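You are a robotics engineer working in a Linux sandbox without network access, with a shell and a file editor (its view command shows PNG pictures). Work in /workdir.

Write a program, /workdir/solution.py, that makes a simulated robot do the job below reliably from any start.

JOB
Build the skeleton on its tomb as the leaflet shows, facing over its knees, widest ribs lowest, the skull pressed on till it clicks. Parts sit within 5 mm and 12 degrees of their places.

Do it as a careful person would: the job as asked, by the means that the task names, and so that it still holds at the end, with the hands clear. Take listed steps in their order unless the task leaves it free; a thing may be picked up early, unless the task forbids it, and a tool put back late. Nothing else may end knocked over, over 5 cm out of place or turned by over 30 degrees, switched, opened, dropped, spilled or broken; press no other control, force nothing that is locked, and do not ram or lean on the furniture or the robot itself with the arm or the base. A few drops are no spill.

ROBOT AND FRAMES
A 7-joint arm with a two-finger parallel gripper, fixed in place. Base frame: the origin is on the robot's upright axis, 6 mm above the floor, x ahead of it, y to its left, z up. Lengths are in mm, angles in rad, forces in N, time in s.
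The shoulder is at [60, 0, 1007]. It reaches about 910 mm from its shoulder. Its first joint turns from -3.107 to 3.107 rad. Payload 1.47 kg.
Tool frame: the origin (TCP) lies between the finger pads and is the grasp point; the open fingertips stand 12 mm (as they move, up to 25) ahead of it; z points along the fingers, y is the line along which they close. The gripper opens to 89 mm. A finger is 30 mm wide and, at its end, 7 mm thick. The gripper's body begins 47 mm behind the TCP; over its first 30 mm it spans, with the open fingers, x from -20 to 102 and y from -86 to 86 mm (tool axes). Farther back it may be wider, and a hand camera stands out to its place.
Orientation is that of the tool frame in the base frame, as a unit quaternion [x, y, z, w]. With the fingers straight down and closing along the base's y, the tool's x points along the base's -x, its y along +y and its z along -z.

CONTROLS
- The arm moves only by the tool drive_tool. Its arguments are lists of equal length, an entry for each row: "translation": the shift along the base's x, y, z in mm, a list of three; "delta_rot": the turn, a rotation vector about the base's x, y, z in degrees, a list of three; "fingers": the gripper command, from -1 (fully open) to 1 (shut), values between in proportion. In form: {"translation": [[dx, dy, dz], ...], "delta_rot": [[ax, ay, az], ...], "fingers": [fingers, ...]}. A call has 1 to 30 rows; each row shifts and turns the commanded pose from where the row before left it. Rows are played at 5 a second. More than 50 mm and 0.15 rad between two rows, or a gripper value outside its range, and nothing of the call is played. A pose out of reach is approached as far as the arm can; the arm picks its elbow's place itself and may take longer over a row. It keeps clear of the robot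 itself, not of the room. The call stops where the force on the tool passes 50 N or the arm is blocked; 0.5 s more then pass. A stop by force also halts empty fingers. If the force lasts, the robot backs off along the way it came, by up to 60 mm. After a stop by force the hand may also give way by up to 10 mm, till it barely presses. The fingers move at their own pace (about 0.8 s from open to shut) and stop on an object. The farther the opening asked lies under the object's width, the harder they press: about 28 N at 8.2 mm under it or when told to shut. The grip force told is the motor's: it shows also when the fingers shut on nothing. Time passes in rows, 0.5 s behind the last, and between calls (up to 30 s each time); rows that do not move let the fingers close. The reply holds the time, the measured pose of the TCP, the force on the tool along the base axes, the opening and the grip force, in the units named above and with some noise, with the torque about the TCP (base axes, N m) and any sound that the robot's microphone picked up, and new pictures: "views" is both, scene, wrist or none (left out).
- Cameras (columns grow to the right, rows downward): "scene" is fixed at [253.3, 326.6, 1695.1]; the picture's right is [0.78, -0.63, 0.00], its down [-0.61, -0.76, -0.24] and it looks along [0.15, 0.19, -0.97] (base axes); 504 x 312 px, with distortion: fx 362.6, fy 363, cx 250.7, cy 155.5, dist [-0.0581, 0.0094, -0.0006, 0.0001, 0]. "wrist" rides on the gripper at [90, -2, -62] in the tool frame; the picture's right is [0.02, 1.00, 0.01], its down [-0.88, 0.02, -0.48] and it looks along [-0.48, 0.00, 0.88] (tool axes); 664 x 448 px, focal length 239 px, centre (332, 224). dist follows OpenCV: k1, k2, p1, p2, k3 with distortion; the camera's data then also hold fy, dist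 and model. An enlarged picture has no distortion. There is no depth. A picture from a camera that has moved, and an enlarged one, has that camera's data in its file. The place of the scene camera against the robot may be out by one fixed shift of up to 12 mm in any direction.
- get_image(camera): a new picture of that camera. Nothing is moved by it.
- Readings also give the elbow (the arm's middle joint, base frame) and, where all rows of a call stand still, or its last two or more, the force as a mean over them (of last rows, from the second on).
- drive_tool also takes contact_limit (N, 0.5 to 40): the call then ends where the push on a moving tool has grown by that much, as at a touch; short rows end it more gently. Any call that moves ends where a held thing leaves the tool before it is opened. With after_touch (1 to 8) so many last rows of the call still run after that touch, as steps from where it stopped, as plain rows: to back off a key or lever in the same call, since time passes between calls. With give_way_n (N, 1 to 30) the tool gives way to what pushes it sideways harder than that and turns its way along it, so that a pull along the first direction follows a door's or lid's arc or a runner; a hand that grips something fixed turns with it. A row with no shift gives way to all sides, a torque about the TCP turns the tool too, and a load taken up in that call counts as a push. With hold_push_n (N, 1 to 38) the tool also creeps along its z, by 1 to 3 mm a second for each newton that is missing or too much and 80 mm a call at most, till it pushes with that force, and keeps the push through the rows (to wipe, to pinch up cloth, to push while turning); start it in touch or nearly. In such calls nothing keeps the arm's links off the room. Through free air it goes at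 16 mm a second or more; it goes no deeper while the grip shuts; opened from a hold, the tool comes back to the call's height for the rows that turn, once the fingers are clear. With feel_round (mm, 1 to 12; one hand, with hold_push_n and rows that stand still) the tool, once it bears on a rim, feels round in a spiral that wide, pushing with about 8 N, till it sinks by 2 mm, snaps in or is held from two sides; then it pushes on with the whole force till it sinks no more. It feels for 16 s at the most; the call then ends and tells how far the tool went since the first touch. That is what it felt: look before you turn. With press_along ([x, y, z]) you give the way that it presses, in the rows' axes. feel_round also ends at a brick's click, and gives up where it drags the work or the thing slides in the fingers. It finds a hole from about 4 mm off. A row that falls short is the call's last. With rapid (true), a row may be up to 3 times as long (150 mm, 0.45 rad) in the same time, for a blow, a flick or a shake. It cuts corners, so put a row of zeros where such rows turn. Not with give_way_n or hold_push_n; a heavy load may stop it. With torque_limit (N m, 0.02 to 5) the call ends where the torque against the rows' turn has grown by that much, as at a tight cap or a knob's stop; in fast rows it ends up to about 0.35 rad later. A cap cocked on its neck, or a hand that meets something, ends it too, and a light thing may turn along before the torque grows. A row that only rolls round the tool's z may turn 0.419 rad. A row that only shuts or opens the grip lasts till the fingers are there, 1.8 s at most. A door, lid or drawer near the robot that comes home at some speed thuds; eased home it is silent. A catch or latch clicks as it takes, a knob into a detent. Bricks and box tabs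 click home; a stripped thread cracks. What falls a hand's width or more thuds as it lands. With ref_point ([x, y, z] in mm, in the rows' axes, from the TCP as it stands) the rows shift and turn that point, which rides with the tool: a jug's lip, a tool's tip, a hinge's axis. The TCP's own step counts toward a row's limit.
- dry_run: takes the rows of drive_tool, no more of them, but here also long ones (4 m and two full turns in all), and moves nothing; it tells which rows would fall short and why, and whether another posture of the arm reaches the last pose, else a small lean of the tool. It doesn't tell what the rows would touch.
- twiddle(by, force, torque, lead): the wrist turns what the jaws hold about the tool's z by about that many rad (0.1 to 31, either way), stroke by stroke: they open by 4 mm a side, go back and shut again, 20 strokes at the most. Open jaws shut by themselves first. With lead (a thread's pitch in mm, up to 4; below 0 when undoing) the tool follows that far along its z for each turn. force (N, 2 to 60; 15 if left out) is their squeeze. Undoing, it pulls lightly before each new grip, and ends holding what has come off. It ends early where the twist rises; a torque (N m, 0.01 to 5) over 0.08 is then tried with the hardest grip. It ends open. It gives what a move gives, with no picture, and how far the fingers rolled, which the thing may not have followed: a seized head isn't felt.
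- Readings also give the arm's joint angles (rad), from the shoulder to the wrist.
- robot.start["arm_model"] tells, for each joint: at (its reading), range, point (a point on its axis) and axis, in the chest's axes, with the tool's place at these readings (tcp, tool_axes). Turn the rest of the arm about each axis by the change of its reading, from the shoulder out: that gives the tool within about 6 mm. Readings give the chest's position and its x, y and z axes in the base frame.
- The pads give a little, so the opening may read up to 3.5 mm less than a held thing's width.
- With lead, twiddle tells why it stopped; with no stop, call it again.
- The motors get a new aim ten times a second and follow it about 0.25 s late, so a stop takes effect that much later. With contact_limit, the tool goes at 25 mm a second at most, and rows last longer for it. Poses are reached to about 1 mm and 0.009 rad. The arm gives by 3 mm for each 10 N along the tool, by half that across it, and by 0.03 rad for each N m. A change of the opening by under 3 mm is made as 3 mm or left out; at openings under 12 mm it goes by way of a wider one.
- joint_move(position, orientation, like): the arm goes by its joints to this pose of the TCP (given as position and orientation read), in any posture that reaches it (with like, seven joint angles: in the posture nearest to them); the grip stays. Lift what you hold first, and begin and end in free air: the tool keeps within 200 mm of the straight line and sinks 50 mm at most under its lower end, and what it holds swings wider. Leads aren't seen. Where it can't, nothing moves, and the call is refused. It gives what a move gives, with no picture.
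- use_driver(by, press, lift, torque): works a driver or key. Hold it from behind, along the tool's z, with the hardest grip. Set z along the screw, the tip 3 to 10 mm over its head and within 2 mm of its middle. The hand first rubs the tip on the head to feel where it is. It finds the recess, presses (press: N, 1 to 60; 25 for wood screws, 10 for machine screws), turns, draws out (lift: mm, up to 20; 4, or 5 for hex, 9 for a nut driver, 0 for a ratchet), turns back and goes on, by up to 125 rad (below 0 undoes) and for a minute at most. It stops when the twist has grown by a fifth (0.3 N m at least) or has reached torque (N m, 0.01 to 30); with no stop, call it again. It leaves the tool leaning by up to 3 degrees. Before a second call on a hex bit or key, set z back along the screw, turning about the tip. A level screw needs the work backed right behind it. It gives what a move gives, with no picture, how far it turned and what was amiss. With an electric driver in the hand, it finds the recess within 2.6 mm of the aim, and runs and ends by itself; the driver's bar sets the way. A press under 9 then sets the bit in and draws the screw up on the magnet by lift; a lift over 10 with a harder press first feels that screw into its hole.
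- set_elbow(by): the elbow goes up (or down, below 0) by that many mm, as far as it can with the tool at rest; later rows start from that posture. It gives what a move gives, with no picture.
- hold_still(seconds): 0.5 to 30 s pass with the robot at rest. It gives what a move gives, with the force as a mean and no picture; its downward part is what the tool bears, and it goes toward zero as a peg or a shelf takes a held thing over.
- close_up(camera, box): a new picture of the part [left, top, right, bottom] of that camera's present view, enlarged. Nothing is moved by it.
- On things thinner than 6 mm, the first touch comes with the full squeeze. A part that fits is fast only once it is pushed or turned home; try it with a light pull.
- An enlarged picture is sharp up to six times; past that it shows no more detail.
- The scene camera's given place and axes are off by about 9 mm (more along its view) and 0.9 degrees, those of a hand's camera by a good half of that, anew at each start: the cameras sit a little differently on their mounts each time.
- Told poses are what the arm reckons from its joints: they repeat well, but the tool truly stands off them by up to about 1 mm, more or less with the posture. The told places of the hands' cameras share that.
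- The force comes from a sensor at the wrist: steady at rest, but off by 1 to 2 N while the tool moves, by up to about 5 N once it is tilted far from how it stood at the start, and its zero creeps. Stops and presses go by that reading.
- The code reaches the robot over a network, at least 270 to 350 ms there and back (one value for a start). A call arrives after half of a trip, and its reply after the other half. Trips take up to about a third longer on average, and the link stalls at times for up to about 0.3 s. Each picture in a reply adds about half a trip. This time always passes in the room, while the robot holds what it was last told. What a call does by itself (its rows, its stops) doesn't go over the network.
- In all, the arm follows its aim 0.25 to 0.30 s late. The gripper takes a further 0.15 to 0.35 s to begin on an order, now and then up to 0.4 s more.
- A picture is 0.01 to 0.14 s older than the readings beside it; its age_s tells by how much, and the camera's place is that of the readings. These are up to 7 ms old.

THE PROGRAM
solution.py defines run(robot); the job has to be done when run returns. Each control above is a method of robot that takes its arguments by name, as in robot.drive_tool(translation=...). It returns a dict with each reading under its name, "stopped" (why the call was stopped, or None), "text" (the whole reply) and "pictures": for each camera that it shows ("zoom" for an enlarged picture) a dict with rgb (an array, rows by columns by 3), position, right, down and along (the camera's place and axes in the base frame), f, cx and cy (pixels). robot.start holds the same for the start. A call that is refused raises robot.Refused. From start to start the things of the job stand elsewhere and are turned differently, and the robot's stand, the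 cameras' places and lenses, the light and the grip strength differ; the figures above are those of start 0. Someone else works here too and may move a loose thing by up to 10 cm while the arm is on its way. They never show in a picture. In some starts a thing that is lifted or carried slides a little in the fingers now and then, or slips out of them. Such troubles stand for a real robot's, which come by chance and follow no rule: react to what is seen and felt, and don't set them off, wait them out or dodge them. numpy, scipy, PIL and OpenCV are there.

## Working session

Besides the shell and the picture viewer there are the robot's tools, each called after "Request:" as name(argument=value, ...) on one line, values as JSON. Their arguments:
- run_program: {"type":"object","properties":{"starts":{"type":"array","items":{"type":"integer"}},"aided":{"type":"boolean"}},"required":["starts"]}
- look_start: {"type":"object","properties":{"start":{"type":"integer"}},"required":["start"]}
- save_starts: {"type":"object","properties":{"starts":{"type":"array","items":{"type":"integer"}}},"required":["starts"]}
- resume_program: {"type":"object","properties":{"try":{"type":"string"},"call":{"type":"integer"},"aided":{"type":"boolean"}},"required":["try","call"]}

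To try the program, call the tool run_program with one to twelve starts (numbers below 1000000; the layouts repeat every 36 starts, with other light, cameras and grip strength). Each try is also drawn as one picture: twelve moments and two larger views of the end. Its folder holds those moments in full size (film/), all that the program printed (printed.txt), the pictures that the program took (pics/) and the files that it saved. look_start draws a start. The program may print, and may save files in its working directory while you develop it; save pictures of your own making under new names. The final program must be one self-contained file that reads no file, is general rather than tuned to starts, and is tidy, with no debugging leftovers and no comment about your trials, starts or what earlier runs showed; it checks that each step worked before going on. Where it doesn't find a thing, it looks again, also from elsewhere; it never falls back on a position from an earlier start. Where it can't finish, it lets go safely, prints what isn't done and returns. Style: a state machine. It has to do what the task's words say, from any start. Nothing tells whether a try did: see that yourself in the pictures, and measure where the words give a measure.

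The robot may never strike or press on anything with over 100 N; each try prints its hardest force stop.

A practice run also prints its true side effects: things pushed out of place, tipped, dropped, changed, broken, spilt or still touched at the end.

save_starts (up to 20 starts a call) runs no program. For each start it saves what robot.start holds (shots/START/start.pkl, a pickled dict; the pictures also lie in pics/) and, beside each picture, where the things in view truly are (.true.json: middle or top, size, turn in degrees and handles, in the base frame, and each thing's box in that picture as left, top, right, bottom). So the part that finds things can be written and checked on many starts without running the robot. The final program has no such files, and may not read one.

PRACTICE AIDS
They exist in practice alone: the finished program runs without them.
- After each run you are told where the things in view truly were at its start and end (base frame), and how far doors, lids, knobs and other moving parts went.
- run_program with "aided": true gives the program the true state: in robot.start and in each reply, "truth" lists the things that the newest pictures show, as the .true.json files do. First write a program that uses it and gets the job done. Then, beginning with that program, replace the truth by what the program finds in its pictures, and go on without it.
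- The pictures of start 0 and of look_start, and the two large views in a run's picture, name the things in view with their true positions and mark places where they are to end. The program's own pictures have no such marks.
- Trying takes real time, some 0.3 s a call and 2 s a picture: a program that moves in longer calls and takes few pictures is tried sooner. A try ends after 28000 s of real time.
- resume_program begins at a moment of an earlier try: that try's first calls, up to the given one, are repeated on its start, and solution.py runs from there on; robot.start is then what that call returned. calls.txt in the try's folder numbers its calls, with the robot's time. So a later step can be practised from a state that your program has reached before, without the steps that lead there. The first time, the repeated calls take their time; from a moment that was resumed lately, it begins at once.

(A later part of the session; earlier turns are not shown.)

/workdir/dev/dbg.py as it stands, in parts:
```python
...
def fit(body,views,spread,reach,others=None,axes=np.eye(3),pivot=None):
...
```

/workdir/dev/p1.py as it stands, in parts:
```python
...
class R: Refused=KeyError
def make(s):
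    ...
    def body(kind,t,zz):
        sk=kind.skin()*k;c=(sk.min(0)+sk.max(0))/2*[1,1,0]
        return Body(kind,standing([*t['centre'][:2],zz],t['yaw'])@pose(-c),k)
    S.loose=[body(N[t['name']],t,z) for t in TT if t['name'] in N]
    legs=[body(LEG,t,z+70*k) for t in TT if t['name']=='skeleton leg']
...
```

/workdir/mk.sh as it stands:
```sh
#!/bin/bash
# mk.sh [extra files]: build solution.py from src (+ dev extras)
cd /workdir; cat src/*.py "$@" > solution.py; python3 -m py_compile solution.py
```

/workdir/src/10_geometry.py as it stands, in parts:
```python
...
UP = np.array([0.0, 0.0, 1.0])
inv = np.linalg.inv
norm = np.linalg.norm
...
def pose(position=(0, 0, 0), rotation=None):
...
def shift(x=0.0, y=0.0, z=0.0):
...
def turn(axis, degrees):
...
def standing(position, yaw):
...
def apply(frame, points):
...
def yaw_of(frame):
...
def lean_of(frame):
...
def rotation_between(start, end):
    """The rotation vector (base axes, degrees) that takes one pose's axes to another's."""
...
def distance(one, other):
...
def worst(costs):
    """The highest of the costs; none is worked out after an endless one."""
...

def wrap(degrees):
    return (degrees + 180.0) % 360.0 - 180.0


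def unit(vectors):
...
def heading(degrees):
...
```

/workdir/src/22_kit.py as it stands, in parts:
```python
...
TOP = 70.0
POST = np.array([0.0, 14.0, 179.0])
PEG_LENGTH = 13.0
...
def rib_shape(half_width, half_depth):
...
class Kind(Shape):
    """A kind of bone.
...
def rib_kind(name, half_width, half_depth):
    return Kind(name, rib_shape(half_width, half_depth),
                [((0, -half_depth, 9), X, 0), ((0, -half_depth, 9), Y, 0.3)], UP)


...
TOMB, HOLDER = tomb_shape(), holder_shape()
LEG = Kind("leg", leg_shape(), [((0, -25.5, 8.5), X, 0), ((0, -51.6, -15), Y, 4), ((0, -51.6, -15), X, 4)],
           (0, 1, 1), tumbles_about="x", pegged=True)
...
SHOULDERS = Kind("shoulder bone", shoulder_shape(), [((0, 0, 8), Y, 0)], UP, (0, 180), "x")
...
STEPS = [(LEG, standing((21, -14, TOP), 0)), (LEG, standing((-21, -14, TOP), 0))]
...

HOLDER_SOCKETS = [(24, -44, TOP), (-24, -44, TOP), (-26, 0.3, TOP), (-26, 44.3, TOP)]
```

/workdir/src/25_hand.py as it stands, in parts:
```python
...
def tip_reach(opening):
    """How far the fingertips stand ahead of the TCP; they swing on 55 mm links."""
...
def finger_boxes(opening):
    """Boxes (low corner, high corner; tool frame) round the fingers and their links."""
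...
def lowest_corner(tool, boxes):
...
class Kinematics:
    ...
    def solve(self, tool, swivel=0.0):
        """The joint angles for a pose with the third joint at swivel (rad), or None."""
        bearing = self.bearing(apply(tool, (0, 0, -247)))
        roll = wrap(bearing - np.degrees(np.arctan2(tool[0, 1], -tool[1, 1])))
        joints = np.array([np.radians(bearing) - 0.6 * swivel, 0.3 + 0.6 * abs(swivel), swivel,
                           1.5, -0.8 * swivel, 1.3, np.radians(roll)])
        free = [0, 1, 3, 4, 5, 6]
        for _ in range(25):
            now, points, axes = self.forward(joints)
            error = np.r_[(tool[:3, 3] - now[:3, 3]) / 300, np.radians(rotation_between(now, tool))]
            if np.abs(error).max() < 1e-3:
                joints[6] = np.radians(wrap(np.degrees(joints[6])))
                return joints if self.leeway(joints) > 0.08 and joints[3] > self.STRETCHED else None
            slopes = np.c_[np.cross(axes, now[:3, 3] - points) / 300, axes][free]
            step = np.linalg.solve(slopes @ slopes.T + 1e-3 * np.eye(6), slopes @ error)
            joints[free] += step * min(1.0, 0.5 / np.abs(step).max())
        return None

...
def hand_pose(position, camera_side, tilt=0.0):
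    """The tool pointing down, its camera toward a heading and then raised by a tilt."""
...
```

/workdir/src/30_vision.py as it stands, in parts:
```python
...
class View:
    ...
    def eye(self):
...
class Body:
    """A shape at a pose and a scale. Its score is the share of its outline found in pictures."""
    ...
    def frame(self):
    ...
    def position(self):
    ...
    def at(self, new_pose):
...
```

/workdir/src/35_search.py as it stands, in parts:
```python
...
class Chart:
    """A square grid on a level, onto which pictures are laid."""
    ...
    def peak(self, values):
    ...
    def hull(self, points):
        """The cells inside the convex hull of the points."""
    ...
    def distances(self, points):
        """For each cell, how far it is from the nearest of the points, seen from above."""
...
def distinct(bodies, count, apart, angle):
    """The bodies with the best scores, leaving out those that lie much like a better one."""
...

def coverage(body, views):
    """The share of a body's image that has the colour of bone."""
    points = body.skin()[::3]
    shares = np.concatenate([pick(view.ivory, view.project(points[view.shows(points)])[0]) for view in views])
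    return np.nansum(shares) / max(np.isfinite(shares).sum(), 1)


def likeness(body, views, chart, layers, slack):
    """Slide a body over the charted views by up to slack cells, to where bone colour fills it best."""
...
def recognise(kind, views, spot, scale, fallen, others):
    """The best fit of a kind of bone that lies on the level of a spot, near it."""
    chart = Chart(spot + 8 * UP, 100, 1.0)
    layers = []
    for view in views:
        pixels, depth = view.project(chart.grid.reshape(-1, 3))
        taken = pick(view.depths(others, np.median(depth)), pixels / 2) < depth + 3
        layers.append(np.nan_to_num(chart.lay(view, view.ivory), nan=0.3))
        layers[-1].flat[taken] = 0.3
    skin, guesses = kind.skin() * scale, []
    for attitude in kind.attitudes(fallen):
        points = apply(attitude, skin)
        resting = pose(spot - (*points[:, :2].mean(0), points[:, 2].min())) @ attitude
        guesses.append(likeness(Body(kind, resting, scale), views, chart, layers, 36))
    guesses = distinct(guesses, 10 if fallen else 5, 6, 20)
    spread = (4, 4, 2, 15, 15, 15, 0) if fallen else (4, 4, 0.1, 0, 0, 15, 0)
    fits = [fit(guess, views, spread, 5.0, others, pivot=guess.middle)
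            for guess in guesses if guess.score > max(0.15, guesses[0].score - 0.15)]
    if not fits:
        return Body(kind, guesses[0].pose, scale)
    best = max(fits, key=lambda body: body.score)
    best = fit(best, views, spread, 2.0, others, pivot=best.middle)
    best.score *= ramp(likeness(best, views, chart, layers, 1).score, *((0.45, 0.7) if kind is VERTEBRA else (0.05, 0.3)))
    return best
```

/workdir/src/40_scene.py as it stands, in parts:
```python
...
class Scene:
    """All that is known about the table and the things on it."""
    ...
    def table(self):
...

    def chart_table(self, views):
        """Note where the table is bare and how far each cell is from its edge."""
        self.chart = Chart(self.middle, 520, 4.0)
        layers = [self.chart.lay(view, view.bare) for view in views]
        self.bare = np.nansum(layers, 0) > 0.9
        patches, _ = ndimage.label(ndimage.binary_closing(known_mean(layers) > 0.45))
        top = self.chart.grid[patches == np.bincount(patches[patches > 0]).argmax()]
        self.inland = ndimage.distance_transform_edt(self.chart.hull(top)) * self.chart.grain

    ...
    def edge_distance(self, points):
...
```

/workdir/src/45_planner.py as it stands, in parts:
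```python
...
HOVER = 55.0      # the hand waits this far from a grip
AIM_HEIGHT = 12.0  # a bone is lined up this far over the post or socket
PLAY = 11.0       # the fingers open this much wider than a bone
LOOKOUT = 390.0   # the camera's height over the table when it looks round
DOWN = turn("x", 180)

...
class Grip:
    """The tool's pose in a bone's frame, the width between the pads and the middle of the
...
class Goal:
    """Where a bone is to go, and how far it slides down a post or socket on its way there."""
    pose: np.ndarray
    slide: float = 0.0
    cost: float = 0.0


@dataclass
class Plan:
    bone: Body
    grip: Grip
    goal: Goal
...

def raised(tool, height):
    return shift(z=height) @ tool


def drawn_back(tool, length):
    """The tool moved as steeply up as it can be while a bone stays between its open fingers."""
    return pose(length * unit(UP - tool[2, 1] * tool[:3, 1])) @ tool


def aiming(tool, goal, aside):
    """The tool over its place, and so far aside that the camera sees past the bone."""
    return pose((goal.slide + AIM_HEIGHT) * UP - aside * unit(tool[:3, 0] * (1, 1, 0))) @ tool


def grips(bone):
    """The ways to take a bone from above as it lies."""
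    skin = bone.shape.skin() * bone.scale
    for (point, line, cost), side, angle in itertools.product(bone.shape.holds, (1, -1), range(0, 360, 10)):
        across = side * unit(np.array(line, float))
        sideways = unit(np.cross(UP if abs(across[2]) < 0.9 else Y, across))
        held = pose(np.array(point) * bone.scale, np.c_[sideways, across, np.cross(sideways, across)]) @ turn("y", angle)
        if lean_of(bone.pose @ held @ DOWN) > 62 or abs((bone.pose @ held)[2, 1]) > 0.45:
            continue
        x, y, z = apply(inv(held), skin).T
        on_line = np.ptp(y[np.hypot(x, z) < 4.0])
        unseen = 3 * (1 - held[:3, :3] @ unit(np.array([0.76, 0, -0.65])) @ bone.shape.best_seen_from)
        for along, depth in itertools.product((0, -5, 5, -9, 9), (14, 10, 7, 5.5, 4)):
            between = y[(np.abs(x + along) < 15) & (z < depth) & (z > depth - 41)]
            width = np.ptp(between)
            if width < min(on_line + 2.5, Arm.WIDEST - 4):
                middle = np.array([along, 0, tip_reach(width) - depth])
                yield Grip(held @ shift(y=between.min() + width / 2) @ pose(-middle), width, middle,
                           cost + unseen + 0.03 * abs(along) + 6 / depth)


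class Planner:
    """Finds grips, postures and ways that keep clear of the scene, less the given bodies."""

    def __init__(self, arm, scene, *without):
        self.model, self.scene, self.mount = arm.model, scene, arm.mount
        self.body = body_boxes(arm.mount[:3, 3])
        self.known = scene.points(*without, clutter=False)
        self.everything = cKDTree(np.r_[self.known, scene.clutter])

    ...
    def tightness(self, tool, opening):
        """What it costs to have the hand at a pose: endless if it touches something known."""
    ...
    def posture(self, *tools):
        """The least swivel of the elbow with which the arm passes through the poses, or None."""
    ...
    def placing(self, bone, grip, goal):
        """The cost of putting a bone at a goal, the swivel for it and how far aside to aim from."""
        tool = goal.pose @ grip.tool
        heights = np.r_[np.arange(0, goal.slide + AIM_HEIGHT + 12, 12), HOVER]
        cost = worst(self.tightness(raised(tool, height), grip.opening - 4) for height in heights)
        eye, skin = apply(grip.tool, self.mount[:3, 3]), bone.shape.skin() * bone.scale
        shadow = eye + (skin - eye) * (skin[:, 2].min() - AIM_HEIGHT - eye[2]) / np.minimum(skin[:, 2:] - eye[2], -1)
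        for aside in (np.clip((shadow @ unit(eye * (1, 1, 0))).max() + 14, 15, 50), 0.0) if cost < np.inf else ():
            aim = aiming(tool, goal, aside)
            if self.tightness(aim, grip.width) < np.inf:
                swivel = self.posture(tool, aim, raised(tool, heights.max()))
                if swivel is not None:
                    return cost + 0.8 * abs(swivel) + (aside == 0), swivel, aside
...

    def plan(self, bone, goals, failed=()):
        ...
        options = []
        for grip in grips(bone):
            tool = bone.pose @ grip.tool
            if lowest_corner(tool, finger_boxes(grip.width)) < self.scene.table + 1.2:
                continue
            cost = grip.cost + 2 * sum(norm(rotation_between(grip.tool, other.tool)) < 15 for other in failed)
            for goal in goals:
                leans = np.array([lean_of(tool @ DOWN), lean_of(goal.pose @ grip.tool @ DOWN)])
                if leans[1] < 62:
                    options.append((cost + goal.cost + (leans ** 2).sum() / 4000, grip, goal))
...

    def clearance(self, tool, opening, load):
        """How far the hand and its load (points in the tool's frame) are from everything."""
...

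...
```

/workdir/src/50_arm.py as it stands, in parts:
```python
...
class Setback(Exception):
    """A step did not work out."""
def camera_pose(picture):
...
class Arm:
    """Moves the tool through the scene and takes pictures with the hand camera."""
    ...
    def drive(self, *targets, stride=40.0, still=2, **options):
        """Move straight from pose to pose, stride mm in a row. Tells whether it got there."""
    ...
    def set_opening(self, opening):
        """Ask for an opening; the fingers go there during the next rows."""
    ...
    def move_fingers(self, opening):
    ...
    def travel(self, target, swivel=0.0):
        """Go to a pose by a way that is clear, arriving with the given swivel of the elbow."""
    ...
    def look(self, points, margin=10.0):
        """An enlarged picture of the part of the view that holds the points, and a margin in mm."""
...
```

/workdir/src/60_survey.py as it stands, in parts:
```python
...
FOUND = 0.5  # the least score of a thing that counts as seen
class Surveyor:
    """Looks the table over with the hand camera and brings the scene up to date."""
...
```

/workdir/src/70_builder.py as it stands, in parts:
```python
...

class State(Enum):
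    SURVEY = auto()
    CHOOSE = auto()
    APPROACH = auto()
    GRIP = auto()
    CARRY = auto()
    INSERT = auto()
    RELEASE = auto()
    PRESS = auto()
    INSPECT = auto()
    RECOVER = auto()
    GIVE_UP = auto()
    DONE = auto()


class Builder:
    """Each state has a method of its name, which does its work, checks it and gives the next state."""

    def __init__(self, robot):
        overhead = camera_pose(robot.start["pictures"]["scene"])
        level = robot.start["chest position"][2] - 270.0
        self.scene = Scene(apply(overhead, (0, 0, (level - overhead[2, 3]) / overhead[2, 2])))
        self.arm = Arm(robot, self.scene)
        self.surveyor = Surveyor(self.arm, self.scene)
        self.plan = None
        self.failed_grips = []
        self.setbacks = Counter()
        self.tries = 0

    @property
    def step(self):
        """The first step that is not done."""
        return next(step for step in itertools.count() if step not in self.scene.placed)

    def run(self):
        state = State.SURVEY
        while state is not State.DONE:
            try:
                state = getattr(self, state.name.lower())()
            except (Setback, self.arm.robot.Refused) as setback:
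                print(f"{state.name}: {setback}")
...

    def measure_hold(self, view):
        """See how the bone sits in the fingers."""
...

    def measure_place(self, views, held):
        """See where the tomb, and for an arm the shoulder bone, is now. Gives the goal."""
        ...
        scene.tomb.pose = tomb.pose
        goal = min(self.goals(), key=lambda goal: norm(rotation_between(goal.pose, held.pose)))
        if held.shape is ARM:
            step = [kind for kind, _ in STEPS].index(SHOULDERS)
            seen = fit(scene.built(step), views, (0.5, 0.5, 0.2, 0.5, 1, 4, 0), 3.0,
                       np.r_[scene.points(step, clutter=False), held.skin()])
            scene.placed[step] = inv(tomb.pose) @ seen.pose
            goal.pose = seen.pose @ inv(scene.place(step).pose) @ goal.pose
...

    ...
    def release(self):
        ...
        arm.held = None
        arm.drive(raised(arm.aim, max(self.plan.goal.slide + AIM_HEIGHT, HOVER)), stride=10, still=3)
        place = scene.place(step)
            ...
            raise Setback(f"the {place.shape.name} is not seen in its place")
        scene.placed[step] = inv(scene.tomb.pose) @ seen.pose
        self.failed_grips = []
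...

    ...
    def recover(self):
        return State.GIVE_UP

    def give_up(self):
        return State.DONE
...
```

```bash
cd /workdir && cat > dev/ed.py <<'E'
def sub(f,a,b):
    import glob;f=glob.glob(f'/workdir/src/{f}*')[0] if '/' not in f else f
    s=open(f).read();assert a in s,(f,a);open(f,'w').write(s.replace(a,b))
def span(f,a,b,new):
    import glob;f=glob.glob(f'/workdir/src/{f}*')[0] if '/' not in f else f
    s=open(f).read();i=s.index(a);j=s.index(b,i+1) if b else len(s);open(f,'w').write(s[:i]+new+s[j:])
E
cd dev; python3 - <<'E'
from ed import *
sub('25','''        bearing = self.bearing(apply(tool, (0, 0, -247)))
''','''        wrist = apply(tool, (0, 0, -247))
        if norm(wrist - self.shoulder) > 735 or norm((wrist - self.shoulder)[:2]) < 190:
            return None
        bearing = self.bearing(wrist)
''')
sub('22','''    return Kind(name, rib_shape(half_width, half_depth),
                [((0, -half_depth, 9), X, 0), ((0, -half_depth, 9), Y, 0.3)], UP)
''','''    holds = [((0, -half_depth, 9), heading(angle), {0: 0, 90: 0.3}.get(angle, 3)) for angle in range(0, 180, 15)]
    return Kind(name, rib_shape(half_width, half_depth), holds)
''')
span('45','def drawn_back','def aiming','''def drawn_back(tool, length):
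    return tool @ shift(z=-length)


''')
span('45','def grips','class Planner','''def grips(bone, table):
    """The ways to take a bone from above as it lies, with the fingertips as deep as its seat and the table let them."""
    skin = bone.shape.skin() * bone.scale
    for (point, line, cost), side, angle in itertools.product(bone.shape.holds, (1, -1), range(0, 360, 5)):
        across = side * unit(np.array(line, float))
        sideways = unit(np.cross(UP if abs(across[2]) < 0.9 else Y, across))
        held = pose(np.array(point) * bone.scale, np.c_[sideways, across, np.cross(sideways, across)]) @ turn("y", angle)
        lying = shift(z=-table) @ bone.pose @ held
        if lean_of(lying @ DOWN) > STEEPEST or abs(lying[2, 1]) > 0.45:
            continue
        x, y, z = apply(inv(held), skin).T
        on_line = np.ptp(y[np.hypot(x, z) < 4.0])
        floors = np.array([frame[2] for frame in (lying, held) if lean_of(frame @ DOWN) <= STEEPEST])
        unseen = 3 * (1 - held[:3, :3] @ unit(np.array([0.76, 0, -0.65])) @ bone.shape.best_seen_from)
        for along in (0, -5, 5, -9, 9):
            room = floors[:, 3] - along * floors[:, 0] - np.abs(floors[:, :2]) @ (15.5, (on_line + PLAY) / 2 + 8)
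            deepest = min(14.0, ((room - 1.3) / -floors[:, 2]).min())
            for depth in np.arange(deepest, 3.0, -2.0):
                covered = y[(np.abs(x + along) < 15.5) & (z < depth + 0.5) & (z > depth - 41)]
                width = np.ptp(covered)
                if width < min(on_line + 2.5, Arm.WIDEST - 4):
                    middle = np.array([along, 0, tip_reach(width) - depth])
                    yield Grip(held @ shift(y=covered.min() + width / 2) @ pose(-middle), width, middle,
                               cost + unseen + 0.03 * abs(along) + 6 / depth)
                    break


''')
sub('45','DOWN = turn','STEEPEST = 62.0   # the most that the hand leans\nDOWN = turn')
sub('45','''    def __init__(self, arm, scene, *without):''','''    def __init__(self, arm, scene, *without, reserved=np.zeros((0, 3))):''')
sub('45','''self.known = scene.points(*without, clutter=False)''','''self.known = np.r_[scene.points(*without, clutter=False), reserved]''')
sub('45','''        heights = np.r_[np.arange(0, goal.slide + AIM_HEIGHT + 12, 12), HOVER]
        cost = worst(self.tightness(raised(tool, height), grip.opening - 4) for height in heights)
''','''        tools = [raised(tool, height) for height in np.arange(0, goal.slide + AIM_HEIGHT + 12, 12)]
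        tools += [drawn_back(tool, share * goal.retreat) for share in (0.3, 1.0)]
        cost = worst(self.tightness(passed, grip.opening - 4) for passed in tools)
''')
sub('45','raised(tool, heights.max()))','tools[-1])')
sub('45','''    cost: float = 0.0

''','''    cost: float = 0.0

    @property
    def retreat(self):
        return max(self.slide + AIM_HEIGHT, HOVER)

''')
sub('45','''        for grip in grips(bone):
            tool = bone.pose @ grip.tool
            if lowest_corner(tool, finger_boxes(grip.width)) < self.scene.table + 1.2:
                continue
''','''        for grip in grips(bone, self.scene.table):
            tool = bone.pose @ grip.tool
''')
sub('45','leans[1] < 62','leans[1] <= STEEPEST')
sub('45','[:6000]','')
sub('45','''    def clearance(self''','''    def free_goals(self, bone, attitudes):
        """Goals on clear parts of the table in easy reach, for a bone in each (attitude, cost)."""
        scene, chart = self.scene, self.scene.chart
        free = np.minimum(chart.distances(np.r_[self.everything.data, scene.leg_room()]), scene.inland + 10)
        merit = np.minimum(free, 100) - 0.15 * np.abs(norm((chart.grid - self.model.shoulder)[..., :2], axis=2) - 500)
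        merit -= 0.03 * norm(chart.grid - bone.middle, axis=2)
        goals = []
        for rank in range(2):
            spot = chart.peak(merit)
            merit[norm(chart.grid - spot, axis=2) < 60] = -np.inf
            for (attitude, cost), yaw in itertools.product(attitudes, range(-135, 181, 45)):
                goals.append(Goal(resting(bone, turn("z", yaw) @ attitude, spot), cost=cost + rank + abs(yaw) / 300))
        return goals

    def tomb_move(self):
        """The least move of the tomb that gives its legs room: the tool at the post before and after."""
        scene, tomb = self.scene, self.scene.tomb
        post = tomb.point(POST)
        foot = tomb.point(TOMB.skin()[TOMB.skin()[:, 2] < 1][::2])
        room, all_things, fixed = scene.leg_room()[::3], flat_tree(self.everything.data), flat_tree(scene.fixtures())
        moves = itertools.product(range(-90, 91, 10), range(-90, 91, 10), range(-81, 82, 9))
        for x, y, yaw in sorted(moves, key=lambda move: (np.hypot(*move[:2]) / 45) ** 4 + (move[2] / 30) ** 4):
            motions = [standing(post + share * np.array([x, y, 0]), share * yaw) @ pose(-post) for share in (1, 0.7, 0.4)]
            if flat_gap(fixed, apply(motions[0], room)) < 12 or scene.edge_distance(apply(motions[0], foot)).min() < 10:
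                continue
            if any(flat_gap(all_things, apply(motion, foot)) < 6 for motion in motions):
                continue
            for side in range(0, 360, 90):
                tool = hand_pose(post - 20 * UP, yaw_of(tomb.pose) + side)
                tools = (tool, motions[0] @ tool, raised(tool, HOVER), raised(motions[0] @ tool, HOVER))
                if self.posture(*tools) == 0 and worst(self.tightness(passed, 30) for passed in tools) < 0.5:
                    return tools[:2]
        raise Setback("there is no room for the legs")

    def clearance(self''')
sub('10','def wrap(','''def flat_tree(points):
    return cKDTree(points[:, :2])


def flat_gap(tree, points):
    """The least distance, seen from above and up to 100, between a tree's points and others."""
    return min(tree.query(points[:, :2], distance_upper_bound=100)[0].min(initial=100), 100)


def wrap(''')
sub('35','def coverage(','''def resting(body, attitude, spot):
    """The pose of a body that rests, in an attitude, on a spot."""
    points = body.at(attitude).skin()
    return pose(spot - (*points[:, :2].mean(0), points[:, 2].min())) @ attitude


def coverage(''')
span('35','    skin, guesses = kind.skin()','    guesses = distinct(guesses, 10','''    bone = Body(kind, np.eye(4), scale)
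    guesses = [likeness(bone.at(resting(bone, attitude, spot)), views, chart, layers, 36)
               for attitude in kind.attitudes(fallen)]
''')
sub('40','    def chart_table','''    def leg_room(self):
        """Points on the legs that are still to come."""
        legs = [self.place(step).skin() for step, (kind, _) in enumerate(STEPS) if kind is LEG and step not in self.placed]
        return np.vstack(legs + [np.zeros((0, 3))])

    def fixtures(self):
        """Points on the things that are not to be moved out of the way."""
        return self.points(self.tomb, *self.placed, *(bone for bone in self.loose if not self.in_holder(bone)))

    def in_holder(self, bone):
        return bone.shape.pegged and lean_of(bone.pose) < 15 and bone.position[2] > self.table + 0.9 * TOP * self.scale

    def chart_table''')
span('70','class State','    def measure_hold','''class State(Enum):
    SURVEY = auto()
    CHOOSE = auto()
    MOVE_TOMB = auto()
    APPROACH = auto()
    GRIP = auto()
    CARRY = auto()
    INSERT = auto()
    RELEASE = auto()
    PRESS = auto()
    SET_DOWN = auto()
    INSPECT = auto()
    RECOVER = auto()
    GIVE_UP = auto()
    DONE = auto()


class Builder:
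    """Each state has a method of its name, which does its work, checks it and gives the next state."""

    PATIENCE = 8  # setbacks in one step before the job is given up

    def __init__(self, robot):
        overhead = camera_pose(robot.start["pictures"]["scene"])
        level = robot.start["chest position"][2] - 270.0
        self.scene = Scene(apply(overhead, (0, 0, (level - overhead[2, 3]) / overhead[2, 2])))
        self.arm = Arm(robot, self.scene)
        self.surveyor = Surveyor(self.arm, self.scene)
        self.plan = None
        self.failed_grips = []
        self.setbacks = Counter()
        self.tries = 0

    @property
    def step(self):
        """The first step that is not done."""
        return next(step for step in itertools.count() if step not in self.scene.placed)

    def run(self):
        state = State.SURVEY
        while state is not State.DONE:
            try:
                state = getattr(self, state.name.lower())()
            except (Setback, self.arm.robot.Refused) as setback:
                print(f"{state.name}: {setback}")
                self.setbacks[self.step] += 1
                if state is State.GIVE_UP:
                    return
                state = State.RECOVER if self.setbacks[self.step] < self.PATIENCE else State.GIVE_UP

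    def goals(self, step):
        place = self.scene.place(step)
        slide = PEG_LENGTH * place.scale if place.shape.pegged else self.scene.tomb.point(POST)[2] - place.position[2]
        return [Goal(place.pose @ turn("z", yaw), slide) for yaw in place.shape.symmetries]

    def survey(self):
        self.surveyor.survey()
        return State.CHOOSE

    def choose(self):
        arm, scene = self.arm, self.scene
        if self.step == len(STEPS):
            return State.INSPECT
        if not scene.placed and flat_gap(flat_tree(scene.fixtures()), scene.leg_room()) < 4:
            return State.MOVE_TOMB
        kind = STEPS[self.step][0]
        bones = [bone for bone in scene.loose if bone.shape is kind]
        if not bones:
            raise Setback(f"no {kind.name} is found")
        hindrances = [bone for bone in scene.loose if self.hinders_legs(bone)]
        self.plan = (cheapest(self.plan_aside(bone) for bone in hindrances[:1])
                     or cheapest(Planner(arm, scene, bone).plan(bone, self.goals(self.step), self.failed_grips)
                                 for bone in bones)
                     or cheapest(self.plan_aside(bone) for bone in bones))
        if self.plan is None:
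            raise Setback(f"there is no way to take the {kind.name}")
        return State.APPROACH

    def hinders_legs(self, bone):
        """Whether a bone lies where a leg goes, or would be shut in by it."""
        room = self.scene.leg_room()
        gap = flat_gap(flat_tree(bone.skin()), room)
        if gap > 50 or bone.shape is LEG or self.scene.in_holder(bone):
            return False
        planner = Planner(self.arm, self.scene, bone, reserved=room)
        return gap < 6 or not planner.plan(bone, self.goals(step_of(bone.shape)))

    def plan_aside(self, bone):
        """A plan to put a bone down in the clear, tipped toward upright if it has fallen over."""
        attitudes = [bone.pose]
        if lean_of(bone.pose) > 20:
            attitudes += [bone.pose @ pose(rotation=Rotation.from_rotvec(angle * unit(np.array(line)), True).as_matrix())
                          for _, line, _ in bone.shape.holds for angle in (90, -90)]
        planner = Planner(self.arm, self.scene, bone)
        return planner.plan(bone, planner.free_goals(bone, [(attitude, lean_of(attitude) / 10) for attitude in attitudes
                                                            if lean_of(attitude) <= lean_of(bone.pose)]), self.failed_grips)

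    def move_tomb(self):
        """Take most of the tomb's weight by its post and slide it till its legs have room."""
        arm, scene = self.arm, self.scene
        start, end = Planner(arm, scene, scene.tomb).tomb_move()
        hold = inv(scene.tomb.pose) @ start
        arm.set_opening(30)
        arm.travel(raised(start, HOVER))
        self.measure_tomb([arm.look(scene.tomb.skin())])
        start = scene.tomb.pose @ hold
        if not arm.drive(start, stride=5, contact_limit=5):
            raise Setback("the fingers met something on their way to the post")
        arm.move_fingers(0)
        arm.drive(raised(start, 4.5), stride=1)
        arm.drive(raised(end, 4.5), stride=3, contact_limit=12)
        arm.drive(raised(arm.aim, -4.5), stride=1)
        arm.move_fingers(30)
        scene.tomb.pose = arm.aim @ inv(hold)
        arm.drive(raised(arm.aim, HOVER), stride=10, still=3)
        self.measure_tomb([arm.look(scene.tomb.skin())])
        self.setbacks[self.step] += 1
        return State.CHOOSE

    def approach(self):
        arm, plan, bone = self.arm, self.plan, self.plan.bone
        arm.set_opening(plan.grip.opening)
        self.failed_grips.append(plan.grip)
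        arm.travel(drawn_back(bone.pose @ plan.grip.tool, HOVER), plan.pick_swivel)
        self.failed_grips.pop()
        lean = 3 if lean_of(bone.pose) > 0.01 else 0
        seen = fit(bone, [arm.look(bone.skin(), 15)], (4, 4, 0.2, lean, lean, 8, 0), 4.0,
                   self.scene.points(bone, clutter=False))
        if seen.score < FOUND:
            self.scene.loose.remove(bone)
            raise Setback(f"the {bone.shape.name} is no longer where it was")
        moved = distance(seen.pose, bone.pose) > 3 or norm(rotation_between(seen.pose, bone.pose)) > 5
        bone.pose = seen.pose
        return State.CHOOSE if moved else State.GRIP

    def grip(self):
        arm, grip, bone = self.arm, self.plan.grip, self.plan.bone
        tool = bone.pose @ grip.tool
        self.scene.loose.remove(bone)
        self.failed_grips.append(grip)
        if not arm.drive(tool, stride=5, contact_limit=5):
            if distance(arm.tool, tool) > 2.5:
                raise Setback(f"the fingers met something on their way to the {bone.shape.name}")
            arm.drive(raised(arm.aim, 0.8))
        arm.move_fingers(0)
        if not -4.5 < arm.opening - grip.width < 2.5:
            raise Setback(f"the fingers did not close on the {bone.shape.name}")
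        arm.held = bone.at(inv(arm.aim) @ bone.pose)
        arm.drive(raised(arm.aim, 20), stride=5, still=0)
        self.check_hold()
        self.tries = 0
        return State.CARRY

    def check_hold(self):
        if self.arm.opening < 3:
            self.arm.held = None
            raise Setback(f"the {self.plan.bone.shape.name} is no longer in the fingers")

    def carry(self):
        arm, plan = self.arm, self.plan
        arm.travel(aiming(plan.goal.pose @ inv(arm.held.pose), plan.goal, plan.aside), plan.place_swivel)
        self.check_hold()
        return State.INSERT if plan.goal.slide else State.SET_DOWN

    def set_down(self):
        arm, plan = self.arm, self.plan
        self.measure_hold(arm.look(apply(arm.tool, arm.held.skin())))
        tool = plan.goal.pose @ inv(arm.held.pose)
        arm.drive(raised(tool, AIM_HEIGHT), stride=10)
        arm.drive(raised(tool, -0.3), stride=2, contact_limit=5)
        arm.move_fingers(plan.grip.opening)
        arm.held = None
        arm.drive(drawn_back(arm.aim, HOVER), stride=10, still=3)
        bone = plan.bone.at(plan.goal.pose)
        lean = 5 if lean_of(bone.pose) > 0.01 else 0
        seen = fit(bone, [arm.look(bone.skin(), 15)], (3, 3, 0.2, lean, lean, 8, 0), 4.0, self.scene.points(clutter=False))
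        if seen.score < 0.65:
            raise Setback(f"the {bone.shape.name} does not lie as it was put down")
        self.scene.loose.append(seen)
        self.failed_grips = []
        return State.CHOOSE

''')
span('70','    def measure_place','        goal = min(','''    def measure_tomb(self, views, *held):
        scene = self.scene
        others = np.vstack([scene.points(scene.tomb, clutter=False)] + [bone.skin() for bone in held])
        tomb = fit(scene.tomb, views, (3, 3, 0.2, 0, 0, 2, 0), 3.0, others)
        if tomb.score < 0.4:
            raise Setback("the tomb is no longer where it was")
        scene.tomb.pose = tomb.pose

    def measure_place(self, views, held):
        """See where the tomb, and for an arm the shoulder bone, is now. Gives the goal."""
        scene = self.scene
        self.measure_tomb(views, held)
''')
sub('70','min(self.goals(), key','min(self.goals(self.step), key')
sub('70','[kind for kind, _ in STEPS].index(SHOULDERS)','step_of(SHOULDERS)')
sub('70','inv(tomb.pose) @ seen.pose','inv(scene.tomb.pose) @ seen.pose')
sub('70','raised(arm.aim, max(self.plan.goal.slide + AIM_HEIGHT, HOVER))','drawn_back(arm.aim, self.plan.goal.retreat)')
sub('70','''        return State.GIVE_UP

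    def give_up''','''        self.let_go()
        return State.SURVEY

    def let_go(self):
        """Get the hand clear, laying whatever it holds on a free part of the table."""
        arm = self.arm
        arm.drive(still=4)
        if arm.held and arm.opening > 3:
            arm.drive(raised(arm.aim, 20), stride=5)
            bone = arm.held.at(hand_pose(arm.tool[:3, 3], arm.model.bearing(self.scene.middle), 10) @ arm.held.pose)
            goal = cheapest(Planner(arm, self.scene).free_goals(bone, [(bone.pose, 0)]))
            tool = goal.pose @ inv(arm.held.pose)
            arm.travel(raised(tool, 40))
            arm.drive(raised(tool, -20), stride=3, contact_limit=3)
        arm.move_fingers(max(arm.opening + PLAY, 30))
        arm.held = None
        arm.drive(drawn_back(arm.aim, 40), stride=8)

    def give_up''')
sub('45','def raised(','''def cheapest(options):
    return min(filter(None, options), key=lambda option: option.cost, default=None)


def raised(''')
sub('22','HOLDER_SOCKETS = [(24, -44, TOP), (-24, -44, TOP), (-26, 0.3, TOP), (-26, 44.3, TOP)]\n','''HOLDER_SOCKETS = [(24, -44, TOP), (-24, -44, TOP), (-26, 0.3, TOP), (-26, 44.3, TOP)]


def step_of(kind):
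    return [kind for kind, _ in STEPS].index(kind)
''')
span('/workdir/dev/p1.py',"    return B\nif","", '''    S.chart=Chart(S.middle,520,4.);P=S.points();S.inland=ndimage.distance_transform_edt(ndimage.binary_dilation(S.chart.hull(P),iterations=8))*4
    return B
if __name__=='__main__':
  for s in map(int,sys.argv[1:]):
    B=make(s)
    if not B: print(s,'incomplete');continue
    S=B.scene;out=[];t0=time.time()
    while B.step<12 and len(out)<20:
        st=B.step
        try:
            r=B.choose()
            if r is State.MOVE_TOMB:
                a,b=Planner(B.arm,S,S.tomb).tomb_move();o=S.tomb.pose;S.tomb.pose=b@inv(a)@o;out.append(f'TOMB({distance(o,S.tomb.pose):.0f},{norm(rotation_between(a,b)):.0f},s{S.scale:.2f})');continue
            if r is not State.APPROACH: out.append(r.name);raise Setback('')
            p=B.plan
            if not p.goal.slide: p.bone.pose=p.goal.pose;out.append('ASIDE:'+p.bone.shape.name[:4]);continue
            S.loose.remove(p.bone)
            out.append(f'{lean_of(p.goal.pose@p.grip.tool@DOWN):.0f}/{tip_reach(p.grip.width)-p.grip.middle[2]:.0f}'+(f'/{p.cost:.0f}' if p.cost>3.5 else '')+('s' if p.pick_swivel or p.place_swivel else ''))
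        except Setback as e: out.append('NOWAY' if 'way' in str(e) else str(e))
        S.placed[st]=inv(S.tomb.pose)@S.place(st).pose
    print(s,*out,f'{time.time()-t0:.0f}s',flush=True)
''')
E
export OMP_NUM_THREADS=1 OPENBLAS_NUM_THREADS=1; (python3 p1.py $(seq 0 11) > ../tmp/a.txt & python3 p1.py $(seq 12 23) > ../tmp/b.txt; wait); cat ../tmp/a.txt ../tmp/b.txt; cd ..; ./mk.sh dev/dbg.py
```

```text
0 5/6 5/6 40/10 40/4 35/4 5/6 0/7 0/7 5/5 10/14 5/14 5/14 12s
1 ASIDE:vert 5/7 5/6 40/9 40/5 40/5 20/7 5/7 5/7 5/6 10/14s 0/14 5/14 17s
2 ASIDE:leg 5/6s ASIDE:leg 5/6s 40/12 40/5 35/5 25/6 5/7 5/7 NOWAY 0/14 0/14 0/14 21s
3 5/6 5/6 45/11 40/5 35/5 15/6 5/6 5/6 0/7 0/14 5/14 0/14 15s
4 ASIDE:vert 5/7 5/6 35/9 40/5 35/5 25/6 5/7 5/7 0/7 0/14 0/14 ASIDE:arm 10/14s 22s
5 5/6 5/6 40/8s 40/5 30/5 20/6 5/6 5/6 0/7 0/14 5/14 0/14 18s
6 ASIDE:vert 5/7 5/7 ASIDE:pelv 40/12 40/5 35/5 20/6 5/7 5/7 0/7 10/14 0/14 0/14 18s
7 5/7 5/6 30/7 40/5 ASIDE:vert 40/5 35/6s 5/7 5/7 0/7 10/14s 0/14 0/14 18s
8 TOMB(28,0,s0.96) 5/6 5/6 40/10 35/4 30/5 5/6 0/7 0/7 0/6 20/14 5/14 0/14s 12s
9 5/5 5/5 40/9 35/4 25/5 5/6 0/7 0/7 0/6 0/14 0/14 0/14 18s
10 TOMB(46,27,s1.08) 5/7 5/7 40/9 40/6 40/6 25/6 5/7 10/6 0/7 5/14 0/14 0/14s 14s
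11 5/7 5/6 40/12 40/5 35/5 20/6 5/7 5/7 10/4s 5/14s 0/14 0/14 15s
12 5/5 5/5 40/10 35/4 25/5 5/6 0/7 0/7 0/6 5/14 5/14 0/14 26s
13 ASIDE:shou 5/5 5/5 35/7 35/4 25/5 5/6 0/7 0/7 0/6 0/14 5/14s 0/14 16s
14 5/7 5/7 35/8 40/5 40/5 30/6 5/7 5/7 0/7 0/14 0/14 0/14s 15s
15 5/6 5/5 40/10s 35/4 30/5 5/6 0/7 0/7 0/6 0/14 5/14 0/14 16s
16 5/7 5/6 40/12 40/5 35/5 10/6 5/7 20/5 0/7 0/14 5/14 0/14 19s
17 ASIDE:narr 5/7s 5/7s 40/9 40/5 35/5 30/6 0/8 5/7 0/7 0/14 0/14 0/14 17s
18 ASIDE:wide 25/5 5/6 ASIDE:pelv ASIDE:pelv ASIDE:pelv ASIDE:pelv ASIDE:pelv ASIDE:pelv ASIDE:pelv ASIDE:pelv ASIDE:pelv ASIDE:pelv ASIDE:pelv ASIDE:pelv ASIDE:pelv ASIDE:pelv ASIDE:pelv ASIDE:pelv ASIDE:pelv 43s
19 5/6 5/6 30/6 40/5 35/5 15/6 15/6 5/6 5/5 0/14 5/14 5/14s 15s
20 5/5 5/5 40/10 35/4 25/5 5/6 5/6 0/7 0/6 0/14 0/14 ASIDE:arm 0/14 17s
21 TOMB(36,0,s1.02) 5/6 5/6 40/8 40/5 35/5 20/6 5/7 5/7 0/7 15/14 5/14 0/14s 13s
22 5/6 5/6 35/9 40/5 35/5 20/6 5/7 5/7 0/7 10/14s 5/14 0/14 16s
23 5/5 5/5 40/10 35/4 30/5 5/6 0/7 0/7 0/6 15/14 0/14 5/14 14s
```

Request:
run_program(starts=[0])

```text
start 0: the program ran to its end; ended at 689 s after 277 calls; force stops 0; side effects: none; picture: runs/016_start0/film.png
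truly, at the start (base frame, mm): stone tomb middle [404.0, 500.0, 820.0], turned -55.0 degrees; pelvis middle [270.0, 467.0, 743.0], turned -118.0 degrees; vertebra middle [485.0, 615.0, 739.0], turned -90.0 degrees; vertebra middle [305.0, 521.0, 739.0], turned -53.0 degrees; wide rib ring middle [216.0, 669.0, 740.0], turned -150.0 degrees; middle rib ring middle [442.0, 313.0, 740.0], turned -125.0 degrees; narrow rib ring middle [564.0, 457.0, 740.0], turned 90.0 degrees; shoulder bone middle [506.0, 586.0, 740.0], turned 27.0 degrees; skeleton leg middle [248.0, 603.0, 777.0], turned -46.0 degrees; skeleton arm middle [315.0, 641.0, 826.0], turned -46.0 degrees; skeleton leg middle [280.0, 569.0, 777.0], turned -46.0 degrees; skeleton arm middle [346.0, 670.0, 826.0], turned -46.0 degrees; skull middle [337.0, 389.0, 756.0], turned 44.0 degrees
truly, at the end (base frame, mm): stone tomb middle [405.0, 500.0, 820.0], turned -55.0 degrees; wide rib ring middle [405.0, 500.0, 848.0], turned -55.0 degrees; middle rib ring middle [405.0, 500.0, 862.0], turned -54.0 degrees; narrow rib ring middle [406.0, 501.0, 875.0], turned -55.0 degrees; shoulder bone middle [415.0, 508.0, 888.0], turned -55.0 degrees; skeleton leg middle [379.0, 457.0, 777.0], turned -55.0 degrees; skeleton arm middle [446.0, 464.0, 919.0], turned -55.0 degrees; skeleton leg middle [356.0, 490.0, 777.0], turned -55.0 degrees; skeleton arm middle [384.0, 552.0, 920.0], turned 125.0 degrees; skull middle [413.0, 506.0, 919.0], turned -55.0 degrees; limb holder middle [317.0, 637.0, 767.0], turned -46.0 degrees; skeleton leaflet middle [588.0, 772.0, 868.0], turned -30.0 degrees; pumpkin knob middle [188.0, 754.0, 748.0], turned 111.0 degrees
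```

```bash
cd /workdir && awk '/APPROACH step 3/{f=1} f' runs/016_start0/log.txt | grep -v -E "CHOOSE|CARRY|APPROACH|GRIP|RELEASE" | cut -c1-130 | awk '!/measure_hold/ || (n++%2==0)'
```

```text
   fit#24 approach vertebra 0.94 d [-0.1 -0.3  0.3] r [ 0.  0. -0.] 
   drive True err [ 0.3  0.7 -0.4] F [-0.4 -0.9  1.2] op 30.8
   drive True err [ 0.3  0.6 -0.4] F [-0.5 -0.9  1.2] op 20.1
[333s c130] INSERT step 3
   fit#25 measure_hold vertebra 0.82 d [ 0.1 -0.2 -1.2] r [-2.1 -0.2  1.7] 
   fit#27 measure_tomb tomb 0.96 d [-0.3 -0.   0.1] r [0. 0. 0.] 
   drive True err [-0.2  0.1  0.4] F [-0.3 -1.7  0.9] op 19.8
   drive True err [-0.2 -0.2  1. ] F [-0.3 -1.8  1. ] op 19.8
   drive True err [-0.2 -0.1  1.2] F [-0.4 -1.8  0.9] op 27.0
   fit#28 release vertebra 0.89 d [-0.9  1.1 -0.2] r [ 3.9  7.1 -0.5] 
   plan vertebra w 19.8 mid [-9.   0.  20.6] lean 35/35 sw 0.0/0.0 aside 21.529644991203362 cost 2.33 x [ 0.8 -0.   0.6]
   fit#29 approach vertebra 0.95 d [-0.1  0.1  0.2] r [ 0.   0.  -0.1] 
   drive True err [-0.8  0.2  0.3] F [0.3 1.7 0.2] op 30.8
   drive True err [-0.8  0.2  0.4] F [0.3 1.8 0.2] op 20.1
[378s c148] INSERT step 4
   fit#30 measure_hold vertebra 0.61 d [ 0.4 -0.2  0. ] r [ 5.9  2.  -8.2] 
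   fit#32 measure_tomb tomb 0.99 d [ 0.5 -0.   0.3] r [0. 0. 0.] 
   drive True err [-0.6  0.3 -0.6] F [ 0.3  1.7 -0.1] op 19.8
   drive True err [-0.3  0.1  0.4] F [0.5 1.5 1.1] op 19.8
   drive True err [ 0.6 -0.1 -0.3] F [0.4 1.8 0.5] op 27.0
   fit#33 release vertebra 0.95 d [-0.3  0.1  0.4] r [0.3 2.3 1.3] 
   plan wide ribs w 55.5 mid [ 0.   0.  15.7] lean 5/5 sw 0.0/0.0 aside 15.134089256107435 cost 2.11 x [0.  1.  0.1]
   fit#34 approach wide ribs 0.96 d [ 0.5 -0.4  0.5] r [ 0.   0.  -0.3] 
   drive True err [-0.5 -0.4 -0.4] F [ 0.8  0.3 -0.1] op 66.9
   drive True err [-0.6 -0.3 -0.1] F [0.8 0.3 0. ] op 55.1
[419s c163] INSERT step 5
   fit#35 measure_hold wide ribs 0.93 d [-4.2 -0.2 -1.1] r [-0.   2.9  0.2] 
   fit#37 measure_tomb tomb 0.96 d [-0.2 -0.1 -0.7] r [ 0.  0. -0.] 
   drive True err [ 0.2 -0.  -0. ] F [0.9 0.7 0.2] op 55.1
   drive True err [0.1 0.1 0.9] F [0.8 0.6 0.3] op 55.1
   drive True err [0.1 0.1 0.9] F [0.7 0.5 0.2] op 61.9
   fit#38 release wide ribs 0.95 d [0.9 0.9 1.7] r [ 1.7 -2.6  0.1] 
   plan middle ribs w 45.9 mid [ 0.   0.  15.9] lean 0/0 sw 0.0/0.0 aside 15.0 cost 1.87 x [0. 1. 0.]
   fit#39 approach middle ribs 0.98 d [ 0.6 -0.3  0.5] r [ 0.  0. -0.] 
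   drive True err [ 0.5 -0.4 -0.5] F [0.6 0.4 0.2] op 57.4
   drive True err [ 0.4 -0.4 -0.3] F [0.7 0.3 0.3] op 45.6
[456s c178] INSERT step 6
   fit#40 measure_hold middle ribs 0.94 d [-0.5 -0.3 -0.2] r [ 0.5  0.  -0.1] 
   fit#42 measure_tomb tomb 0.98 d [-0.1  0.1 -0. ] r [ 0.  0. -0.] 
   drive True err [ 0.2  0.3 -0.2] F [ 0.9  0.6 -0.1] op 45.6
   drive True err [0.4 0.7 1.2] F [0.7 0.7 1.8] op 45.6
   drive True err [0.1 0.1 0.1] F [0.7 0.5 0.5] op 52.4
   fit#43 release middle ribs 0.90 d [0.6 0.7 1.4] r [ 1.9 -2.3  0.5] 
   plan narrow ribs w 35.9 mid [ 0.   0.  16.9] lean 0/0 sw 0.0/0.0 aside 15.0 cost 1.87 x [0. 1. 0.]
   fit#44 approach narrow ribs 0.99 d [-0.6 -0.4  0.4] r [ 0.   0.  -0.1] 
   drive True err [ 0.4 -0.5  0.3] F [0.6 0.4 0. ] op 46.4
   drive True err [ 0.4 -0.5  0.5] F [0.5 0.3 0.2] op 36.1
[499s c196] INSERT step 7
   fit#45 measure_hold narrow ribs 0.95 d [ 0.7 -0.2  0.5] r [ 0.1 -0.   0.1] 
   fit#47 measure_tomb tomb 0.97 d [0.3 0.1 0.2] r [0. 0. 0.] 
   drive True err [-0.1  0.1 -0.4] F [ 0.4  0.2 -0.1] op 36.1
   drive True err [-0.3 -0.   0.6] F [0.8 0.6 0.5] op 36.1
   drive True err [-0.3 -0.   0.6] F [0.6 0.3 0. ] op 43.3
   fit#48 release narrow ribs 0.89 d [0.2 0.2 1.1] r [ 0.4 -0.3  0.1] 
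   plan shoulder bone w 16.8 mid [-5.   0.  19.5] lean 5/5 sw 0.0/0.0 aside 48.85663172994332 cost 2.11 x [1.  0.  0.1]
   fit#49 approach shoulder bone 0.97 d [ 0.  -0.1  0.1] r [ 0.  0. -0.] 
   drive True err [-0.7  1.1  0.3] F [ 0.7  0.6 -0. ] op 28.1
   drive True err [-0.7  1.1  0.4] F [0.7 0.7 0.1] op 16.7
[535s c213] INSERT step 8
   fit#50 measure_hold shoulder bone 0.96 d [-0.3 -0.2  0.7] r [ 0.1 -0.4  0.1] 
   fit#52 measure_tomb tomb 0.95 d [-0.   0.  -0.2] r [0.  0.  0.1] 
   drive True err [ 0.1 -0.2  0.4] F [ 0.8  0.4 -0.3] op 16.7
   drive True err [ 0.1 -0.3  1.1] F [0.8 0.5 1.5] op 16.7
   drive True err [ 0.2 -0.5  0. ] F [0.7 0.5 0.2] op 23.6
   fit#53 release shoulder bone 0.91 d [-0.  -0.2  1. ] r [ 0.4 -0.2 -0.4] 
   plan skull w 38.4 mid [ 0.  0. 10.] lean 15/15 sw 0.0/0.0 aside 21.917810847837973 cost 0.62 x [ 0.  -1.  -0.3]
   fit#54 approach skull 0.98 d [ 0.1 -0.8 -0. ] r [0.  0.  0.1] 
   drive True err [ 1.4  0.4 -0.7] F [ 0.2 -0.1  0.2] op 49.8
   drive True err [ 1.4  0.4 -0.4] F [0.2 0.  0.5] op 38.8
[577s c229] INSERT step 9
   fit#55 measure_hold skull 0.92 d [-0.7 -0.2  0.1] r [-0.   0.5  0.4] 
   fit#57 measure_tomb tomb 0.95 d [-0.2 -0.5  0. ] r [ 0.   0.  -0.1] 
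   drive True err [ 0.4 -0.4  0.4] F [ 0.3  1.3 -0.1] op 38.8
   drive True err [ 0.2 -0.3  3.4] F [-0.8 -0.2  3.8] op 38.8
   drive True err [ 0.3 -0.4  3.5] F [ 0.4  1.2 -0. ] op 45.2
   fit#58 release skull 0.99 d [ 0.1 -0.1  3.3] r [-0.2  0.3 -0. ] 
[592s c238] PRESS step 10
   drive True err [-0.1 -0.9  0.6] F [ 0.6  0.3 -0.4] op 0.0
   drive True err [ 0.8  0.4 16.3] F [-2.2 -3.6 19.5] op 0.0
   plan arm w 9.7 mid [ 0.   0.  10.8] lean 2/5 sw 0.0/0.0 aside 15.0 cost 0.80 x [-1.   0.  -0.1]
   fit#59 approach arm 0.95 d [-0.1 -0.3  0. ] r [-0.4 -0.3 -0.1] 
   drive True err [ 0.5 -0.9  0.1] F [ 0.6  0.5 -0.4] op 20.9
   drive True err [ 0.4 -0.8  0.2] F [ 0.5  0.5 -0.4] op 9.1
[630s c248] INSERT step 10
   fit#60 measure_hold arm 0.99 d [ 0.7 -0.2  0.5] r [-0.1  0.  -0. ] 
   fit#62 measure_tomb tomb 0.63 d [-0.1  0.4  0.1] r [0. 0. 0.] 
   fit#63 measure_place shoulder bone 0.99 d [-0.3  0.3 -0.1] r [0.3 0.1 0.1] 
   drive True err [ 0.2 -0.7  0.2] F [ 0.4  0.5 -0.7] op 9.1
   drive True err [ 0.1 -0.6  0.3] F [ 0.3  0.6 -0.7] op 9.1
   drive True err [ 0.1 -0.6  0.4] F [ 0.3  0.6 -0.6] op 16.0
   fit#64 release arm 0.97 d [-0.1 -0.5 -1.1] r [4.8 2.5 0.1] 
   plan arm w 9.7 mid [ 0.   0.  10.8] lean 13/10 sw 0.0/0.0 aside 15.0 cost 0.51 x [-1.   0.   0.2]
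   fit#65 approach arm 0.99 d [-0.3 -0.5  0. ] r [-0.1 -0.2  0.1] 
   drive True err [ 0.4 -0.3 -0.2] F [-0.  -0.1 -0.2] op 20.1
   drive True err [ 0.4 -0.3 -0.1] F [-0.  -0.1 -0.1] op 9.1
[666s c264] INSERT step 11
   fit#66 measure_hold arm 1.00 d [ 0.3 -0.2  0.3] r [-0.1 -0.3 -0.2] 
   fit#68 measure_tomb tomb 0.77 d [0.3 0.1 0.3] r [ 0.  0. -0.] 
   fit#69 measure_place shoulder bone 0.99 d [-0.1 -0.   0.2] r [1.6 1.5 0.5] 
   drive True err [ 0.2  0.4 -0.6] F [ 0.7  0.1 -0.9] op 9.1
   drive True err [ 0.1  0.3 -0.3] F [ 0.6  0.4 -0.8] op 9.1
   drive True err [ 0.2  0.3 -0.3] F [ 0.5  0.4 -0.8] op 16.0
   fit#70 release arm 0.98 d [0.1 0.6 0.7] r [-1.9 -1.6 -0.2] 
[680s c273] INSPECT step 12
END 689s calls 277 cpu 42
```

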